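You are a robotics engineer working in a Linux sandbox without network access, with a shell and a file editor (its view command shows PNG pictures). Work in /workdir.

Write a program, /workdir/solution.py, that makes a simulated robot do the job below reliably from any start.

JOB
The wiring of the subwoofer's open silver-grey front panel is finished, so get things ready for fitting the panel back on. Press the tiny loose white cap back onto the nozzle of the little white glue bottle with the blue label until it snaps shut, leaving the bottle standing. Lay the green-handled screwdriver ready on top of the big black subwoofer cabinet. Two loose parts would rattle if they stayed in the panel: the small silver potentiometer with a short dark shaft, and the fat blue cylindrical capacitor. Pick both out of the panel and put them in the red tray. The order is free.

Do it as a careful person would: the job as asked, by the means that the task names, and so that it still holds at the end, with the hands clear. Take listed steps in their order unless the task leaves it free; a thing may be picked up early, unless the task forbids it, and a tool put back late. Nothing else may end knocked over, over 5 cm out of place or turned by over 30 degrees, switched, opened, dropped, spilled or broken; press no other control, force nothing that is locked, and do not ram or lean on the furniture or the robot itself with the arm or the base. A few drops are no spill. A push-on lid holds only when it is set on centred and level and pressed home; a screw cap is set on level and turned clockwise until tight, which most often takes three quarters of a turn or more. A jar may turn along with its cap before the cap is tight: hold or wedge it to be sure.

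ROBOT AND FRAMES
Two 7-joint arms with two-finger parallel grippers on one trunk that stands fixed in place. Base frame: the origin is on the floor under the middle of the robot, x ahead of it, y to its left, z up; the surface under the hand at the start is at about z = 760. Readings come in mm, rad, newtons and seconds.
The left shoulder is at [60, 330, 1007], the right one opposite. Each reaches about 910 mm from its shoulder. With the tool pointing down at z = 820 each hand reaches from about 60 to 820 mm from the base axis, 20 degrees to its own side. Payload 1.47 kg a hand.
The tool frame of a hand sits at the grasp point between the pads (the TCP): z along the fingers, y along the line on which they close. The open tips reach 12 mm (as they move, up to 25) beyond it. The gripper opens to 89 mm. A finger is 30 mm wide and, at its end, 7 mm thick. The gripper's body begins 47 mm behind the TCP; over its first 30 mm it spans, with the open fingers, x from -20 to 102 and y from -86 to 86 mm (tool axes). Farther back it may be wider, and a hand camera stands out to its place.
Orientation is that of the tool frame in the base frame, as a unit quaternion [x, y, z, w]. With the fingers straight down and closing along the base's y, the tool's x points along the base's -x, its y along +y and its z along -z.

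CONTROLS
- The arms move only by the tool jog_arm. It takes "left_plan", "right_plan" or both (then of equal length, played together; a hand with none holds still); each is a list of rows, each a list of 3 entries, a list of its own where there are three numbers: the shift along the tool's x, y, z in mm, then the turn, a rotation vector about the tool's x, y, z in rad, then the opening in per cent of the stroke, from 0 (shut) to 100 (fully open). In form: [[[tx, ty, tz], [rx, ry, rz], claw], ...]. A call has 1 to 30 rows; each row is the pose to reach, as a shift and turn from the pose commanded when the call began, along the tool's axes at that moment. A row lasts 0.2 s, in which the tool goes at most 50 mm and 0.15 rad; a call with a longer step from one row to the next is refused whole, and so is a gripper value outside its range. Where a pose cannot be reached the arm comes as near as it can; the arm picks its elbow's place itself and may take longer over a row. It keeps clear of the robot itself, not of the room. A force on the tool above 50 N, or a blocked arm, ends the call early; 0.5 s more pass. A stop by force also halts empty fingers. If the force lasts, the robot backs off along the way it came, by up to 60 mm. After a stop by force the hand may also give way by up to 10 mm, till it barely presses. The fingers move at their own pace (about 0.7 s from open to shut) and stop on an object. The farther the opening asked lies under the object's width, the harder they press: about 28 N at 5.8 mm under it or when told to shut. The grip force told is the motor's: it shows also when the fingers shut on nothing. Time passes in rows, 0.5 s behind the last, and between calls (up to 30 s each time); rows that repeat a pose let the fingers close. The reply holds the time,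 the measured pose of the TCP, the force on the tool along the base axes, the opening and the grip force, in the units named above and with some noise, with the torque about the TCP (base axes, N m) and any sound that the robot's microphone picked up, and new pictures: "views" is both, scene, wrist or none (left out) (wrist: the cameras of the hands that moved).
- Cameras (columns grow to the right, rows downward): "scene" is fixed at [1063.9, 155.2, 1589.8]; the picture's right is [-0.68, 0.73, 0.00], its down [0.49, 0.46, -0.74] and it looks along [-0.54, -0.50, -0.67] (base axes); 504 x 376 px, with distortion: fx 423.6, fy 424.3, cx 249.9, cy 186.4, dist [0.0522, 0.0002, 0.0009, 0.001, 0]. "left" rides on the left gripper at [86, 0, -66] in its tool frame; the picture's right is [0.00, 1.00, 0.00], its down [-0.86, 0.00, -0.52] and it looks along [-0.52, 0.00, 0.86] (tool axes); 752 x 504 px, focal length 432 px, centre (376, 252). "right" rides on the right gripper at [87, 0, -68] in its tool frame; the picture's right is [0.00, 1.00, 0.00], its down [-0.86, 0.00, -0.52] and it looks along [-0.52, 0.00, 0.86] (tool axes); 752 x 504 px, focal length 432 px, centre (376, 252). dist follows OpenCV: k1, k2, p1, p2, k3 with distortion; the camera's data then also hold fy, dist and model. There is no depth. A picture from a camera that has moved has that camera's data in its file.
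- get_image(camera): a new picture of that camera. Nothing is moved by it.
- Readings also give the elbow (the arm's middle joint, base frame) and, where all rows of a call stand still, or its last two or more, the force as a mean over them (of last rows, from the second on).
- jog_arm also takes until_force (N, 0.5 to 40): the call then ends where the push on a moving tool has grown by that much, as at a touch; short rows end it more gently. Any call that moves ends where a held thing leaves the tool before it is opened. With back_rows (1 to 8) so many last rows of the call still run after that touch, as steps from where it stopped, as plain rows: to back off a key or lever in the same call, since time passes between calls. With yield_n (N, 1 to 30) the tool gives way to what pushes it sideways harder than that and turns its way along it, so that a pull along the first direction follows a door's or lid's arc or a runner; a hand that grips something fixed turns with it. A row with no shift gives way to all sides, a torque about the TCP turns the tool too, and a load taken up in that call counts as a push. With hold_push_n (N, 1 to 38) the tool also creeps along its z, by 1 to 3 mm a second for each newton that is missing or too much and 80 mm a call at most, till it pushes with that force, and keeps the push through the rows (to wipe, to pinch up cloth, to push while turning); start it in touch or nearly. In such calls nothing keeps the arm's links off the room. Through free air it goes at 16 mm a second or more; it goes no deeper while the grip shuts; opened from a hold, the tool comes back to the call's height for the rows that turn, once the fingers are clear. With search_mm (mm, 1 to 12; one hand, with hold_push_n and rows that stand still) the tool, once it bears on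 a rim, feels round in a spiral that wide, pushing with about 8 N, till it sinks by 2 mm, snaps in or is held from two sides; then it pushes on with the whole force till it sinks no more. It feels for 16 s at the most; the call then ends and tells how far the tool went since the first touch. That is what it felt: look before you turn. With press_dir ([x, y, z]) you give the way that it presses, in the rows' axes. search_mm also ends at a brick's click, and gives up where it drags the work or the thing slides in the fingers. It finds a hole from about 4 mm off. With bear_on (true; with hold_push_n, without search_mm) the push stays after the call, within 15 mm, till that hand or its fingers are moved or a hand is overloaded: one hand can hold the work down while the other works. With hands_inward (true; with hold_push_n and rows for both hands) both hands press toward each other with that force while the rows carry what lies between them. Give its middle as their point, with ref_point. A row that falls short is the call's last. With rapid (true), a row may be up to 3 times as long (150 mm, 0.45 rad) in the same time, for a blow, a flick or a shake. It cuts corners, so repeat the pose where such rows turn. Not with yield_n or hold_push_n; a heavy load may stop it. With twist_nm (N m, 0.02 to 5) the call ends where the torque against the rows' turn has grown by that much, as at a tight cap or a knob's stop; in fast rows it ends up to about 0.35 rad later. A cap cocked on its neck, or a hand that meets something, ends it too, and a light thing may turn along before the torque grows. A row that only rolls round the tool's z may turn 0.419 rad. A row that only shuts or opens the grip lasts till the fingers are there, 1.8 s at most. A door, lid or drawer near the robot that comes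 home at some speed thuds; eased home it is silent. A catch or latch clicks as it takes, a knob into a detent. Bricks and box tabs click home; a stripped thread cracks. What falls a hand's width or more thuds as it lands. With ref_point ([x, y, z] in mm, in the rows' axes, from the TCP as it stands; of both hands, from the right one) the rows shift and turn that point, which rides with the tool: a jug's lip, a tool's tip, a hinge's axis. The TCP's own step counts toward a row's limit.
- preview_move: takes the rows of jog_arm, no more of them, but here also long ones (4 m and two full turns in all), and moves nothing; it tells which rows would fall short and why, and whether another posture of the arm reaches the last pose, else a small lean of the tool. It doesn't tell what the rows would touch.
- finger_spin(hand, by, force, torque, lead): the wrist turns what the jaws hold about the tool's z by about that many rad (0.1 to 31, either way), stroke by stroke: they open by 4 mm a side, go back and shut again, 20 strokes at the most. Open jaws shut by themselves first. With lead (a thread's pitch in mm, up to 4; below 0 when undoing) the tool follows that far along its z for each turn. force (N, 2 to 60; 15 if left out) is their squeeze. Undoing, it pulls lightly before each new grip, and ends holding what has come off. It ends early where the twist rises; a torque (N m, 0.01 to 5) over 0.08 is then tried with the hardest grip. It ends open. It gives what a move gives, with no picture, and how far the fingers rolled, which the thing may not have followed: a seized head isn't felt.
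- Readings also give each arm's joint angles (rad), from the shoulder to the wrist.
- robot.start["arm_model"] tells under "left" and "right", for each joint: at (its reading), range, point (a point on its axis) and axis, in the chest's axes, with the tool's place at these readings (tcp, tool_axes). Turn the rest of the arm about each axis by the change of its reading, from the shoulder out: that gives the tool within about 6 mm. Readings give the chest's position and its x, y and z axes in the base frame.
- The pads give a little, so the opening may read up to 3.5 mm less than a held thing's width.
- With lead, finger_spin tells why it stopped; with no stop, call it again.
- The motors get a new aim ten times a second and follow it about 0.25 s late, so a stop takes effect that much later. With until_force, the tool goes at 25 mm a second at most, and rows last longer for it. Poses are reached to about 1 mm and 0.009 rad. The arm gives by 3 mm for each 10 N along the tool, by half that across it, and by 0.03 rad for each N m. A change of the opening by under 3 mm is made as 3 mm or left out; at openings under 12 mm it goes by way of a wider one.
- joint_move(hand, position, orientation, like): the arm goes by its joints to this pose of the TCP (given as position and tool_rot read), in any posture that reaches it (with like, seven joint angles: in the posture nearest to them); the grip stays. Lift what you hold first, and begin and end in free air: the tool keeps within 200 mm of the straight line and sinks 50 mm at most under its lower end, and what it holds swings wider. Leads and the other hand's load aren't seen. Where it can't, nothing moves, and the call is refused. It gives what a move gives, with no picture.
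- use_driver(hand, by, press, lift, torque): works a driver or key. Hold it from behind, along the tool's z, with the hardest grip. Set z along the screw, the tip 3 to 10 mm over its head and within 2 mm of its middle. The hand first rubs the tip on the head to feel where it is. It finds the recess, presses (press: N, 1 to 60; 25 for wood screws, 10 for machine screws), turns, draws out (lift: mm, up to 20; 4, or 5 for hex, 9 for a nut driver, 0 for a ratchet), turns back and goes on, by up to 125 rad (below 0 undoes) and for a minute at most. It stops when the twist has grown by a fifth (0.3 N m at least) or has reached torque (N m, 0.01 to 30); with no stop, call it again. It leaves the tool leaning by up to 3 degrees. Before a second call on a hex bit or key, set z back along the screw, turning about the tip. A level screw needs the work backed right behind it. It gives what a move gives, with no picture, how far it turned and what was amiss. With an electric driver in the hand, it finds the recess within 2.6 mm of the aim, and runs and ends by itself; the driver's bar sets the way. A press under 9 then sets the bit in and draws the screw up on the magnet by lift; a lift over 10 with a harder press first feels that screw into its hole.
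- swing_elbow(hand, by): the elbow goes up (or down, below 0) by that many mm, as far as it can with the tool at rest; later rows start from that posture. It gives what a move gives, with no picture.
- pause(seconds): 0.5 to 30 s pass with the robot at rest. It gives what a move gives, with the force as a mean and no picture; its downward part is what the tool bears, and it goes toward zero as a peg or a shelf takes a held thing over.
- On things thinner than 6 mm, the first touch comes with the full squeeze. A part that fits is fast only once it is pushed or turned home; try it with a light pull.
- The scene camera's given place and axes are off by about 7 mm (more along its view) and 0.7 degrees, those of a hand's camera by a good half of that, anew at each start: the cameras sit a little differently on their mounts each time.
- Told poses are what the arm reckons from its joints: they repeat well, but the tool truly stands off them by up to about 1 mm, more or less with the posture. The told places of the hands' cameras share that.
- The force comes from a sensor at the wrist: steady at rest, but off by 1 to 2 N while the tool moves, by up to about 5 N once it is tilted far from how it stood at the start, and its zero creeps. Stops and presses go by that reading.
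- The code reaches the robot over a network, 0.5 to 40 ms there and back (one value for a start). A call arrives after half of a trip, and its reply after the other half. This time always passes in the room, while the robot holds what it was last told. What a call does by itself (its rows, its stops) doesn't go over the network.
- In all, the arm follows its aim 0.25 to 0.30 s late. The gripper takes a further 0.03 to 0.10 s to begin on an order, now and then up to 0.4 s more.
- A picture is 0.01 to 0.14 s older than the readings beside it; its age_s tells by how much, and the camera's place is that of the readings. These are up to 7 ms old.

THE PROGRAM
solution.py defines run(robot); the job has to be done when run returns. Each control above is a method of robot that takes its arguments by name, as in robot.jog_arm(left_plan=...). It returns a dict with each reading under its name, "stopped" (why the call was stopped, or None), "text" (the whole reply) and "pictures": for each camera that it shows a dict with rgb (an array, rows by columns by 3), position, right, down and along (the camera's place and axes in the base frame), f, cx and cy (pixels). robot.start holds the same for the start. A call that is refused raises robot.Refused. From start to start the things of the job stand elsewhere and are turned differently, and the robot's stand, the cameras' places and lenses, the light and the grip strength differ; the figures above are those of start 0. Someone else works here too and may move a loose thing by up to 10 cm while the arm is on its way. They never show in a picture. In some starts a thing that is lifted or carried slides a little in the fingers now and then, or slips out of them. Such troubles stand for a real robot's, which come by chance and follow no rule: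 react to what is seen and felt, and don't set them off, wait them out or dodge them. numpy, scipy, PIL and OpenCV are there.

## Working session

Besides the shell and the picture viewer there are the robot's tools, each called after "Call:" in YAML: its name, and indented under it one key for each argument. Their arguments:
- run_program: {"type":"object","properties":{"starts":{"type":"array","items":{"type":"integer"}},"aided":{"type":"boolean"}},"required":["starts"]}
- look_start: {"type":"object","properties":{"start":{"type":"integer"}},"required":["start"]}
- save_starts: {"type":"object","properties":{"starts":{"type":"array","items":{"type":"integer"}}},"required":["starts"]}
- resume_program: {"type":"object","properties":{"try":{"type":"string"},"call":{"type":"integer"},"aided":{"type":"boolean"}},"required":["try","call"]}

Start 0 reads:
time: 0.0
left_position: [318.9, -33.8, 1152.2]
left_tool_rot: [0.0, 1.0, 0.0, 0.0]
left_wrist_force: [0.0, 0.0, 0.0]
left_ft_torque: [0.0, 0.0, 0.0]
left_width: 88.8
left_gripper_force: 0.1
left_joint angles: [0.824, -0.068, 0.122, 1.585, 0.009, 1.625, -2.196]
left_elbow: [77.0, 302.2, 1303.0]
right_position: [435.6, -491.7, 1177.7]
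right_tool_rot: [0.0, 1.0, 0.0, 0.0]
right_wrist_force: [0.0, 0.0, 0.0]
right_ft_torque: [0.0, 0.0, 0.0]
right_width: 88.8
right_gripper_force: 0.0
right_joint angles: [-1.321, -0.248, 0.752, 1.611, 0.171, 1.712, 2.58]
right_elbow: [85.9, -286.9, 1299.7]
chest position: [-0.0, 0.1, 1007.2]
chest axes: [[1.0, 0.0, 0.0], [0.0, 1.0, 0.0], [0.0, 0.0, 1.0]]
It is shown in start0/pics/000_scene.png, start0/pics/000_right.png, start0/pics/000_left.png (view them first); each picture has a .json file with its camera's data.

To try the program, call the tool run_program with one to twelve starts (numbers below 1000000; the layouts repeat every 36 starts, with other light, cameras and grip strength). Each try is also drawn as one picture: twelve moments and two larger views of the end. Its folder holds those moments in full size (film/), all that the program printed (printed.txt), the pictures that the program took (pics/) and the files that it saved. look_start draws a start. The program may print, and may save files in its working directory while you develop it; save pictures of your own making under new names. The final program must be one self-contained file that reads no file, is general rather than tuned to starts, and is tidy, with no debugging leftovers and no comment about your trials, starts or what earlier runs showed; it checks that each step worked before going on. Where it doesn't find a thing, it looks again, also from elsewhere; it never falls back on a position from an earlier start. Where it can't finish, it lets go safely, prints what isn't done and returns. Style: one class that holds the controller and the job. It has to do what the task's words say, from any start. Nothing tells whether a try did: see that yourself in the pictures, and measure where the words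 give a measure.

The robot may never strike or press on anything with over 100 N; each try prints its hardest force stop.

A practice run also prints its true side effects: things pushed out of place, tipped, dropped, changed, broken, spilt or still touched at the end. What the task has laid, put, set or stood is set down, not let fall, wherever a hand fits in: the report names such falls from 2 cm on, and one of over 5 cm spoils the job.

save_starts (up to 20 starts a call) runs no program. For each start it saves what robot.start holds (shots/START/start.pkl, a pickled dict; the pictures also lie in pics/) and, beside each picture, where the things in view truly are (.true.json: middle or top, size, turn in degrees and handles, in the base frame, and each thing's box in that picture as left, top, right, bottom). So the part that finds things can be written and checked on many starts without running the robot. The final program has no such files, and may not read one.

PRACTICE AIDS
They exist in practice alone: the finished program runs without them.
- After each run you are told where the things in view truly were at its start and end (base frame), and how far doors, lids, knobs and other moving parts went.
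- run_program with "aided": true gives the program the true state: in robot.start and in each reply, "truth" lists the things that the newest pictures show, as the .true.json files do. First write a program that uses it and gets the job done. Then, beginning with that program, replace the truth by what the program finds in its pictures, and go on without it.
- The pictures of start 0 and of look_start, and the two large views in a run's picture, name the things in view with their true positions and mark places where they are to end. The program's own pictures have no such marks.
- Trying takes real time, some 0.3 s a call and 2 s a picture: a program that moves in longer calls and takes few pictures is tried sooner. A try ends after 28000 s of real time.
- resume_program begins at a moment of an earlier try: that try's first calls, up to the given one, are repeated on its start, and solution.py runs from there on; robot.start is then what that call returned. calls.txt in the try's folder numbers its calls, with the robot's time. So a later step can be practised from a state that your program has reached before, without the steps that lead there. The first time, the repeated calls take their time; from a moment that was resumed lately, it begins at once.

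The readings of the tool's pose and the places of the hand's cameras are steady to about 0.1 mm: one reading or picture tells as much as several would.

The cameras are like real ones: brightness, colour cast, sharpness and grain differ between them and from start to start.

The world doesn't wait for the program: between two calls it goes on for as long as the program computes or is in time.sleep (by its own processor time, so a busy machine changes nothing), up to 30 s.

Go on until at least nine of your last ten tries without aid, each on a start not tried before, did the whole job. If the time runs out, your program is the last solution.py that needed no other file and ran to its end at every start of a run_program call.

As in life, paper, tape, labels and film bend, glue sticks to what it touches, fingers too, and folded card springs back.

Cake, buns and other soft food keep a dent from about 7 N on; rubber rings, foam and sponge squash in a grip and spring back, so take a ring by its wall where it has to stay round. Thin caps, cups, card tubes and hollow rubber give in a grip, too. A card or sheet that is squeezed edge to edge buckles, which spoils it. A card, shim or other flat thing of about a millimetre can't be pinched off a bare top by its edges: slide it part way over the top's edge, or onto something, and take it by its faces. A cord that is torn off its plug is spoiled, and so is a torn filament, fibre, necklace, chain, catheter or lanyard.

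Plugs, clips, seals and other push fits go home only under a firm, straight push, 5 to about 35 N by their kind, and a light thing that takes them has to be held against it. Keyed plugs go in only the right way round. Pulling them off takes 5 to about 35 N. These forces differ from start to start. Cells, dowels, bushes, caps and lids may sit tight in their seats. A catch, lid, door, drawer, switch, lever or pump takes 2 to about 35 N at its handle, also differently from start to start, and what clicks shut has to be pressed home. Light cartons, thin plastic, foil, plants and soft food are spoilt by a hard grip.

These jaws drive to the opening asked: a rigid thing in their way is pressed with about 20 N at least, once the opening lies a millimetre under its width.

```bash
cd /workdir; ls -laR . | head -50; cat start0/pics/*.json; nproc; free -g; python3 -c "import cv2, scipy, numpy; print(cv2.__version__, scipy.__version__, numpy.__version__)"; python3 --version; pip list 2>/dev/null
```

```text
.:
total 16
drwxr-xr-x  4 agent agent 4096 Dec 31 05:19 .
drwxr-xr-x 22 root  root  4096 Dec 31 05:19 ..
drwxr-xr-x  2 agent agent 4096 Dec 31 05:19 pics
drwxr-xr-x  3 agent agent 4096 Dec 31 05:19 start0

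./pics:
total 8
drwxr-xr-x 2 agent agent 4096 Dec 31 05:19 .
drwxr-xr-x 4 agent agent 4096 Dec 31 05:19 ..

./start0:
total 12
drwxr-xr-x 3 agent agent 4096 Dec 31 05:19 .
drwxr-xr-x 4 agent agent 4096 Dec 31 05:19 ..
drwxr-xr-x 2 agent agent 4096 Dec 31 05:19 pics

./start0/pics:
total 1384
drwxr-xr-x 2 agent agent   4096 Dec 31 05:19 .
drwxr-xr-x 3 agent agent   4096 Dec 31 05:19 ..
-rw-r--r-- 1 agent agent    192 Jan  1  1970 000_left.json
-rw-r--r-- 1 agent agent 521911 Jan  1  1970 000_left.png
-rw-r--r-- 1 agent agent    194 Jan  1  1970 000_right.json
-rw-r--r-- 1 agent agent 556535 Jan  1  1970 000_right.png
-rw-r--r-- 1 agent agent    272 Jan  1  1970 000_scene.json
-rw-r--r-- 1 agent agent 312315 Jan  1  1970 000_scene.png
{"position": [232.0, -34.3, 1219.0], "right": [-0.0004, 1.0, 0.0007], "down": [0.855, -0.0001, 0.5186], "along": [0.5186, 0.0007, -0.855], "f": 431.8, "cx": 376.0, "cy": 252.0, "age_s": 0.041}{"position": [348.5, -490.7, 1245.3], "right": [0.0003, 1.0, 0.0018], "down": [0.8551, -0.0012, 0.5183], "along": [0.5183, 0.0014, -0.8551], "f": 431.8, "cx": 376.0, "cy": 252.0, "age_s": 0.032}{"position": [1063.9, 155.2, 1589.8], "right": [-0.6793, 0.7339, 0.0], "down": [0.4928, 0.4561, -0.741], "along": [-0.5438, -0.5033, -0.6715], "f": 423.6, "cx": 249.9, "cy": 186.4, "fy": 424.3, "dist": [0.0522, 0.0002, 0.0009, 0.001, 0], "model": "radial", "age_s": 0.089}2
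               total        used        free      shared  buff/cache   available
Mem:               3           0           3           0           0           3
Swap:              0           0           0
4.12.0 1.16.1 2.3.5
Python 3.13.15
```

View /workdir/start0/pics/000_scene.png

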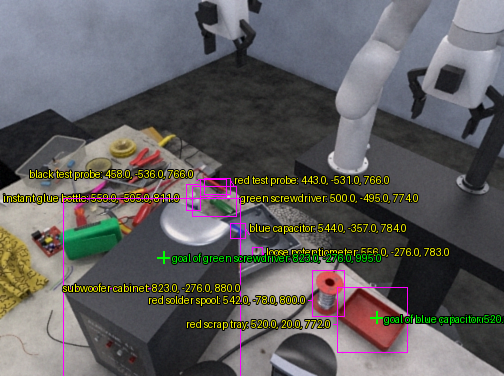

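View /workdir/start0/pics/000_right.png

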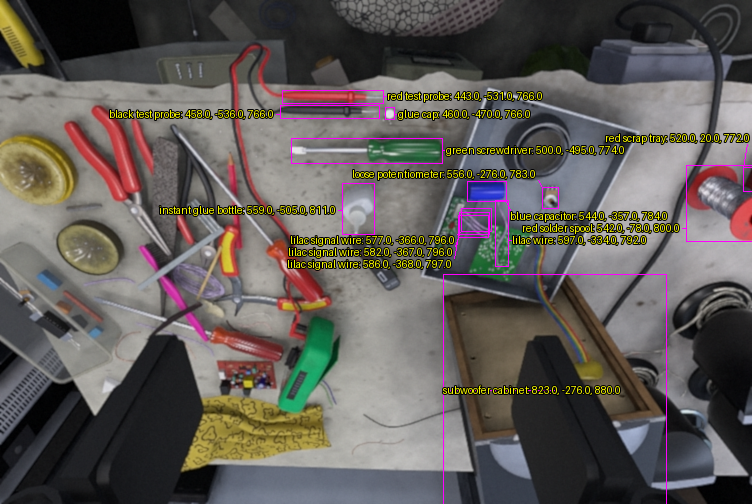

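View /workdir/start0/pics/000_left.png

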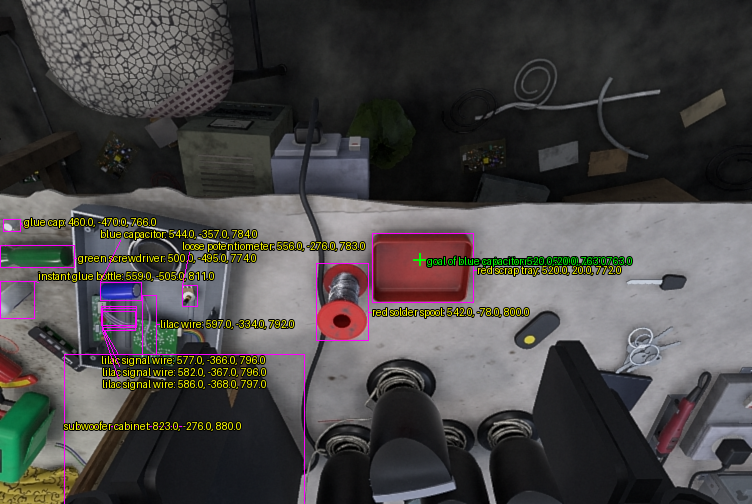

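Call:
save_starts:
  starts: [0,1,2,3,4,5,6,7,8,9,10,11,12,13,14,15,16,17,18,19]

```text
shots/0: start.pkl, pics/000_scene.true.json, pics/000_right.true.json, pics/000_left.true.json
shots/1: start.pkl, pics/000_scene.true.json, pics/000_right.true.json, pics/000_left.true.json
shots/2: start.pkl, pics/000_scene.true.json, pics/000_right.true.json, pics/000_left.true.json
shots/3: start.pkl, pics/000_scene.true.json, pics/000_right.true.json, pics/000_left.true.json
shots/4: start.pkl, pics/000_scene.true.json, pics/000_right.true.json, pics/000_left.true.json
shots/5: start.pkl, pics/000_scene.true.json, pics/000_right.true.json, pics/000_left.true.json
shots/6: start.pkl, pics/000_scene.true.json, pics/000_right.true.json, pics/000_left.true.json
shots/7: start.pkl, pics/000_scene.true.json, pics/000_right.true.json, pics/000_left.true.json
shots/8: start.pkl, pics/000_scene.true.json, pics/000_right.true.json, pics/000_left.true.json
shots/9: start.pkl, pics/000_scene.true.json, pics/000_right.true.json, pics/000_left.true.json
shots/10: start.pkl, pics/000_scene.true.json, pics/000_right.true.json, pics/000_left.true.json
shots/11: start.pkl, pics/000_scene.true.json, pics/000_right.true.json, pics/000_left.true.json
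shots/12: start.pkl, pics/000_scene.true.json, pics/000_right.true.json, pics/000_left.true.json
shots/13: start.pkl, pics/000_scene.true.json, pics/000_right.true.json, pics/000_left.true.json
shots/14: start.pkl, pics/000_scene.true.json, pics/000_right.true.json, pics/000_left.true.json
shots/15: start.pkl, pics/000_scene.true.json, pics/000_right.true.json, pics/000_left.true.json
shots/16: start.pkl, pics/000_scene.true.json, pics/000_right.true.json, pics/000_left.true.json
shots/17: start.pkl, pics/000_scene.true.json, pics/000_right.true.json, pics/000_left.true.json
shots/18: start.pkl, pics/000_scene.true.json, pics/000_right.true.json, pics/000_left.true.json
shots/19: start.pkl, pics/000_scene.true.json, pics/000_right.true.json, pics/000_left.true.json
```

Call:
save_starts:
  starts: [20,21,22,23,24,25,26,27,28,29,30,31,32,33,34,35]

```text
shots/20: start.pkl, pics/000_scene.true.json, pics/000_right.true.json, pics/000_left.true.json
shots/21: start.pkl, pics/000_scene.true.json, pics/000_right.true.json, pics/000_left.true.json
shots/22: start.pkl, pics/000_scene.true.json, pics/000_right.true.json, pics/000_left.true.json
shots/23: start.pkl, pics/000_scene.true.json, pics/000_right.true.json, pics/000_left.true.json
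shots/24: start.pkl, pics/000_scene.true.json, pics/000_right.true.json, pics/000_left.true.json
shots/25: start.pkl, pics/000_scene.true.json, pics/000_right.true.json, pics/000_left.true.json
shots/26: start.pkl, pics/000_scene.true.json, pics/000_right.true.json, pics/000_left.true.json
shots/27: start.pkl, pics/000_scene.true.json, pics/000_right.true.json, pics/000_left.true.json
shots/28: start.pkl, pics/000_scene.true.json, pics/000_right.true.json, pics/000_left.true.json
shots/29: start.pkl, pics/000_scene.true.json, pics/000_right.true.json, pics/000_left.true.json
shots/30: start.pkl, pics/000_scene.true.json, pics/000_right.true.json, pics/000_left.true.json
shots/31: start.pkl, pics/000_scene.true.json, pics/000_right.true.json, pics/000_left.true.json
shots/32: start.pkl, pics/000_scene.true.json, pics/000_right.true.json, pics/000_left.true.json
shots/33: start.pkl, pics/000_scene.true.json, pics/000_right.true.json, pics/000_left.true.json
shots/34: start.pkl, pics/000_scene.true.json, pics/000_right.true.json, pics/000_left.true.json
shots/35: start.pkl, pics/000_scene.true.json, pics/000_right.true.json, pics/000_left.true.json
```

```bash
cd /workdir; ls shots/0 shots/0/pics; for c in scene right left; do cat shots/0/pics/000_$c.true.json; echo; done; python3 -c "
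import pickle
d=pickle.load(open('shots/0/start.pkl','rb'))
for k,v in d.items():
    if k=='pictures':
        for c,p in v.items(): print(c,{a:(b if a!='rgb' else b.shape) for a,b in p.items()})
    else: print(k,repr(v))
"
```

```text
shots/0:
pics
start.pkl

shots/0/pics:
000_left.json
000_left.png
000_left.true.json
000_right.json
000_right.png
000_right.true.json
000_scene.json
000_scene.png
000_scene.true.json
{"time_s": 0.0, "things": [{"name": "instant glue bottle", "centre": [559.0, -505.0, 811.0], "size": [36.0, 22.0, 101.0], "yaw": 118.0, "tilt": 0, "foot_top_z": [760.0, 861.0], "box": [186, 184, 200, 210]}, {"name": "green screwdriver", "centre": [500.0, -495.0, 774.0], "size": [170.0, 24.0, 28.0], "yaw": -90.0, "tilt": 0, "foot_top_z": [760.0, 788.0], "box": [192, 186, 236, 216]}, {"name": "subwoofer cabinet", "centre": [823.0, -276.0, 880.0], "size": [173.0, 240.0, 260.0], "yaw": -78.0, "tilt": 90, "foot_top_z": [760.0, 1000.0], "box": [63, 198, 240, 379]}, {"name": "loose potentiometer", "centre": [556.0, -276.0, 783.0], "size": [16.0, 21.0, 24.0], "yaw": -90.0, "tilt": 5, "foot_top_z": [770.0, 796.0], "box": [252, 247, 262, 257]}, {"name": "red scrap tray", "top": [520.0, 20.0, 763.0], "size": [104.0, 74.0], "yaw": -90.0}, {"name": "blue capacitor", "centre": [544.0, -357.0, 784.0], "size": [21.0, 21.0, 40.0], "yaw": 0.0, "tilt": 90, "foot_top_z": [772.0, 797.0], "box": [230, 223, 245, 238]}, {"name": "glue cap", "centre": [460.0, -470.0, 766.0], "size": [10.0, 10.0, 13.0], "yaw": -90.0, "tilt": 0, "foot_top_z": [760.0, 773.0]}, {"name": "red test probe", "centre": [443.0, -531.0, 766.0], "size": [108.0, 14.0, 14.0], "yaw": 90.0, "tilt": 9, "foot_top_z": [756.0, 776.0], "box": [204, 178, 230, 194]}, {"name": "black test probe", "centre": [458.0, -536.0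, 766.0], "size": [108.0, 14.0, 14.0], "yaw": 90.0, "tilt": 4, "foot_top_z": [757.0, 776.0], "box": [200, 179, 226, 196]}, {"name": "red solder spool", "centre": [542.0, -78.0, 800.0], "size": [59.0, 75.0, 80.0], "yaw": 110.0, "tilt": 0, "foot_top_z": [760.0, 840.0], "box": [312, 270, 344, 316]}, {"name": "lilac signal wire", "centre": [577.0, -366.0, 796.0], "corners": [[591.0, -347.0, 794.0], [591.0, -347.0, 794.0], [565.0, -384.0, 790.0], [565.0, -384.0, 790.0]], "top_z": 799.0}, {"name": "lilac signal wire", "centre": [582.0, -367.0, 796.0], "corners": [[595.0, -348.0, 794.0], [595.0, -348.0, 794.0], [569.0, -385.0, 790.0], [569.0, -385.0, 790.0]], "top_z": 799.0}, {"name": "lilac signal wire", "centre": [586.0, -368.0, 797.0], "corners": [[599.0, -349.0, 795.0], [599.0, -349.0, 795.0], [574.0, -386.0, 790.0], [574.0, -386.0, 790.0]], "top_z": 800.0}, {"name": "red scrap tray", "centre": [520.0, 20.0, 772.0], "size": [120.0, 90.0, 25.0], "yaw": -90.0, "tilt": 0, "foot_top_z": [760.0, 785.0], "box": [337, 287, 407, 352]}, {"name": "lilac wire", "centre": [597.0, -334.0, 792.0], "corners": [[639.0, -333.0, 797.0], [639.0, -333.0, 797.0], [558.0, -338.0, 774.0], [558.0, -338.0, 774.0]], "top_z": 802.0}]}
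{"time_s": 0.0, "things": [{"name": "instant glue bottle", "centre": [559.0, -505.0, 811.0], "size": [36.0, 22.0, 101.0], "yaw": 118.0, "tilt": 0, "foot_top_z": [760.0, 861.0], "box": [342, 183, 374, 234]}, {"name": "green screwdriver", "centre": [500.0, -495.0, 774.0], "size": [170.0, 24.0, 28.0], "yaw": -90.0, "tilt": 0, "foot_top_z": [760.0, 788.0], "box": [291, 138, 442, 163]}, {"name": "subwoofer cabinet", "centre": [823.0, -276.0, 880.0], "size": [173.0, 240.0, 260.0], "yaw": -78.0, "tilt": 90, "foot_top_z": [760.0, 1000.0], "box": [443, 274, 666, 504]}, {"name": "loose potentiometer", "centre": [556.0, -276.0, 783.0], "size": [16.0, 21.0, 24.0], "yaw": -90.0, "tilt": 5, "foot_top_z": [770.0, 796.0], "box": [542, 187, 558, 208]}, {"name": "red scrap tray", "top": [520.0, 20.0, 763.0], "size": [104.0, 74.0], "yaw": -90.0}, {"name": "blue capacitor", "centre": [544.0, -357.0, 784.0], "size": [21.0, 21.0, 40.0], "yaw": 0.0, "tilt": 90, "foot_top_z": [772.0, 797.0], "box": [467, 181, 506, 201]}, {"name": "glue cap", "centre": [460.0, -470.0, 766.0], "size": [10.0, 10.0, 13.0], "yaw": -90.0, "tilt": 0, "foot_top_z": [760.0, 773.0], "box": [385, 107, 394, 119]}, {"name": "red test probe", "centre": [443.0, -531.0, 766.0], "size": [108.0, 14.0, 14.0], "yaw": 90.0, "tilt": 9, "foot_top_z": [756.0, 776.0], "box": [282, 90, 383, 103]}, {"name": "black test probe", "centre": [458.0, -536.0, 766.0], "size": [108.0, 14.0, 14.0], "yaw": 90.0, "tilt": 4, "foot_top_z": [757.0, 776.0], "box": [280, 105, 379, 118]}, {"name": "red solder spool", "centre": [542.0, -78.0, 800.0], "size": [59.0, 75.0, 80.0], "yaw": 110.0, "tilt": 0, "foot_top_z": [760.0, 840.0], "box": [686, 165, 752, 241]}, {"name": "lilac signal wire", "centre": [577.0, -366.0, 796.0], "corners": [[591.0, -347.0, 794.0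], [591.0, -347.0, 794.0], [565.0, -384.0, 790.0], [565.0, -384.0, 790.0]], "top_z": 799.0, "box": [461, 208, 491, 231]}, {"name": "lilac signal wire", "centre": [582.0, -367.0, 796.0], "corners": [[595.0, -348.0, 794.0], [595.0, -348.0, 794.0], [569.0, -385.0, 790.0], [569.0, -385.0, 790.0]], "top_z": 799.0, "box": [459, 212, 489, 234]}, {"name": "lilac signal wire", "centre": [586.0, -368.0, 797.0], "corners": [[599.0, -349.0, 795.0], [599.0, -349.0, 795.0], [574.0, -386.0, 790.0], [574.0, -386.0, 790.0]], "top_z": 800.0, "box": [458, 215, 488, 237]}, {"name": "red scrap tray", "centre": [520.0, 20.0, 772.0], "size": [120.0, 90.0, 25.0], "yaw": -90.0, "tilt": 0, "foot_top_z": [760.0, 785.0], "box": [743, 167, 752, 191]}, {"name": "lilac wire", "centre": [597.0, -334.0, 792.0], "corners": [[639.0, -333.0, 797.0], [639.0, -333.0, 797.0], [558.0, -338.0, 774.0], [558.0, -338.0, 774.0]], "top_z": 802.0, "box": [495, 200, 508, 266]}]}
{"time_s": 0.0, "things": [{"name": "instant glue bottle", "centre": [559.0, -505.0, 811.0], "size": [36.0, 22.0, 101.0], "yaw": 118.0, "tilt": 0, "foot_top_z": [760.0, 861.0], "box": [0, 281, 34, 318]}, {"name": "green screwdriver", "centre": [500.0, -495.0, 774.0], "size": [170.0, 24.0, 28.0], "yaw": -90.0, "tilt": 0, "foot_top_z": [760.0, 788.0], "box": [0, 245, 74, 267]}, {"name": "subwoofer cabinet", "centre": [823.0, -276.0, 880.0], "size": [173.0, 240.0, 260.0], "yaw": -78.0, "tilt": 90, "foot_top_z": [760.0, 1000.0], "box": [64, 354, 304, 504]}, {"name": "loose potentiometer", "centre": [556.0, -276.0, 783.0], "size": [16.0, 21.0, 24.0], "yaw": -90.0, "tilt": 5, "foot_top_z": [770.0, 796.0], "box": [182, 285, 197, 306]}, {"name": "red scrap tray", "top": [520.0, 20.0, 763.0], "size": [104.0, 74.0], "yaw": -90.0}, {"name": "blue capacitor",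 "centre": [544.0, -357.0, 784.0], "size": [21.0, 21.0, 40.0], "yaw": 0.0, "tilt": 90, "foot_top_z": [772.0, 797.0], "box": [100, 282, 141, 300]}, {"name": "glue cap", "centre": [460.0, -470.0, 766.0], "size": [10.0, 10.0, 13.0], "yaw": -90.0, "tilt": 0, "foot_top_z": [760.0, 773.0], "box": [3, 219, 20, 231]}, {"name": "red test probe", "centre": [443.0, -531.0, 766.0], "size": [108.0, 14.0, 14.0], "yaw": 90.0, "tilt": 9, "foot_top_z": [756.0, 776.0]}, {"name": "black test probe", "centre": [458.0, -536.0, 766.0], "size": [108.0, 14.0, 14.0], "yaw": 90.0, "tilt": 4, "foot_top_z": [757.0, 776.0]}, {"name": "red solder spool", "centre": [542.0, -78.0, 800.0], "size": [59.0, 75.0, 80.0], "yaw": 110.0, "tilt": 0, "foot_top_z": [760.0, 840.0], "box": [316, 263, 368, 340]}, {"name": "lilac signal wire", "centre": [577.0, -366.0, 796.0], "corners": [[591.0, -347.0, 794.0], [591.0, -347.0, 794.0], [565.0, -384.0, 790.0], [565.0, -384.0, 790.0]], "top_z": 799.0, "box": [101, 306, 136, 325]}, {"name": "lilac signal wire", "centre": [582.0, -367.0, 796.0], "corners": [[595.0, -348.0, 794.0], [595.0, -348.0, 794.0], [569.0, -385.0, 790.0], [569.0, -385.0, 790.0]], "top_z": 799.0, "box": [102, 308, 136, 327]}, {"name": "lilac signal wire", "centre": [586.0, -368.0, 797.0], "corners": [[599.0, -349.0, 795.0], [599.0, -349.0, 795.0], [574.0, -386.0, 790.0], [574.0, -386.0, 790.0]], "top_z": 800.0, "box": [102, 311, 135, 330]}, {"name": "red scrap tray", "centre": [520.0, 20.0, 772.0], "size": [120.0, 90.0, 25.0], "yaw": -90.0, "tilt": 0, "foot_top_z": [760.0, 785.0], "box": [372, 233, 473, 302]}, {"name": "lilac wire", "centre": [597.0, -334.0, 792.0], "corners": [[639.0, -333.0, 797.0], [639.0, -333.0, 797.0], [558.0, -338.0, 774.0], [558.0, -338.0, 774.0]], "top_z": 802.0, "box": [142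, 295, 156, 354]}]}
stopped None
text 'time: 0.0\nleft_position: [318.9, -33.8, 1152.2]\nleft_tool_rot: [0.0, 1.0, 0.0, 0.0]\nleft_wrist_force: [0.0, 0.0, 0.0]\nleft_ft_torque: [0.0, 0.0, 0.0]\nleft_width: 88.8\nleft_gripper_force: 0.1\nleft_joint angles: [0.824, -0.068, 0.122, 1.585, 0.009, 1.625, -2.196]\nleft_elbow: [77.0, 302.2, 1303.0]\nright_position: [435.6, -491.7, 1177.7]\nright_tool_rot: [0.0, 1.0, 0.0, 0.0]\nright_wrist_force: [0.0, 0.0, 0.0]\nright_ft_torque: [0.0, 0.0, 0.0]\nright_width: 88.8\nright_gripper_force: 0.0\nright_joint angles: [-1.321, -0.248, 0.752, 1.611, 0.171, 1.712, 2.58]\nright_elbow: [85.9, -286.9, 1299.7]\nchest position: [-0.0, 0.1, 1007.2]\nchest axes: [[1.0, 0.0, 0.0], [0.0, 1.0, 0.0], [0.0, 0.0, 1.0]]'
time 0.0
left_position [318.9, -33.8, 1152.2]
left_tool_rot [0.0, 1.0, 0.0, 0.0]
left_wrist_force [0.0, 0.0, 0.0]
left_ft_torque [0.0, 0.0, 0.0]
left_width 88.8
left_gripper_force 0.1
left_joint angles [0.824, -0.068, 0.122, 1.585, 0.009, 1.625, -2.196]
left_elbow [77.0, 302.2, 1303.0]
right_position [435.6, -491.7, 1177.7]
right_tool_rot [0.0, 1.0, 0.0, 0.0]
right_wrist_force [0.0, 0.0, 0.0]
right_ft_torque [0.0, 0.0, 0.0]
right_width 88.8
right_gripper_force 0.0
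right_joint angles [-1.321, -0.248, 0.752, 1.611, 0.171, 1.712, 2.58]
right_elbow [85.9, -286.9, 1299.7]
chest position [-0.0, 0.1, 1007.2]
chest axes [[1.0, 0.0, 0.0], [0.0, 1.0, 0.0], [0.0, 0.0, 1.0]]
scene {'position': array([1063.9,  155.2, 1589.8]), 'right': array([-0.6793,  0.7339,  0.    ]), 'down': array([ 0.4928,  0.4561, -0.741 ]), 'along': array([-0.5438, -0.5033, -0.6715]), 'f': 423.6, 'cx': 249.9, 'cy': 186.4, 'fy': 424.3, 'dist': array([0.0522, 0.0002, 0.0009, 0.001 , 0.    ]), 'model': 'radial', 'age_s': 0.089, 'rgb': (376, 504, 3)}
right {'position': array([ 348.5, -490.7, 1245.3]), 'right': array([3.0e-04, 1.0e+00, 1.8e-03]), 'down': array([ 0.8551, -0.0012,  0.5183]), 'along': array([ 0.5183,  0.0014, -0.8551]), 'f': 431.8, 'cx': 376.0, 'cy': 252.0, 'age_s': 0.032, 'rgb': (504, 752, 3)}
left {'position': array([ 232. ,  -34.3, 1219. ]), 'right': array([-4.e-04,  1.e+00,  7.e-04]), 'down': array([ 8.550e-01, -1.000e-04,  5.186e-01]), 'along': array([ 5.186e-01,  7.000e-04, -8.550e-01]), 'f': 431.8, 'cx': 376.0, 'cy': 252.0, 'age_s': 0.041, 'rgb': (504, 752, 3)}
arm_model {'left': {'at': [0.82345, -0.06824, 0.12235, 1.58406, 0.00838, 1.62438, -2.19493], 'range': [[-3.05433, 3.05433], [-2.02458, 2.05949], [-3.05433, 3.05433], [-0.05236, 3.15905], [-3.05433, 3.05433], [-1.65806, 3.10669], [-3.05433, 3.05433]], 'point': [[60.0, 330.0, 0.0], [60.0, 330.0, 0.0], [46.4, 344.7, 292.3], [77.1, 302.2, 295.9], [274.1, 27.8, 391.9], [274.1, 27.8, 391.9], [318.6, -33.9, 295.0]], 'axis': [[0.0, 0.0, -1.0], [0.7335, 0.6797, 0.0], [0.0464, -0.05, -0.9977], [0.8108, 0.5853, 0.0083], [-0.5841, 0.8099, -0.0544], [0.8111, 0.585, 0.0], [-0.0006, 0.0007, 1.0]], 'slides': [False, False, False, False, False, False, False], 'tcp': [318.7, -34.0, 145.2], 'tool_axes': [[-1.0, -0.0007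, -0.0006], [-0.0007, 1.0, -0.0007], [0.0006, -0.0007, -1.0]]}, 'right': {'at': [-1.32156, -0.24819, 0.75136, 1.61007, 0.17104, 1.71234, 2.57995], 'range': [[-3.05433, 3.05433], [-2.02458, 2.05949], [-3.05433, 3.05433], [-0.05236, 3.15905], [-3.05433, 3.05433], [-1.65806, 3.10669], [-3.05433, 3.05433]], 'point': [[60.0, -330.0, 0.0], [60.0, -330.0, 0.0], [42.2, -260.2, 284.0], [86.1, -287.4, 293.4], [371.0, -451.1, 417.5], [371.0, -451.1, 417.5], [435.4, -491.5, 320.5]], 'axis': [[0.0, 0.0, 1.0], [0.9691, 0.2467, 0.0], [-0.0606, 0.2381, 0.9693], [0.5449, 0.8215, -0.1677], [0.838, -0.527, 0.1413], [0.5323, 0.8466, 0.0008], [0.0006, 0.0005, -1.0]], 'slides': [False, False, False, False, False, False, False], 'tcp': [435.5, -491.4, 170.7], 'tool_axes': [[-1.0, -0.0003, -0.0006], [-0.0003, 1.0, 0.0005], [0.0006, 0.0005, -1.0]]}}
```

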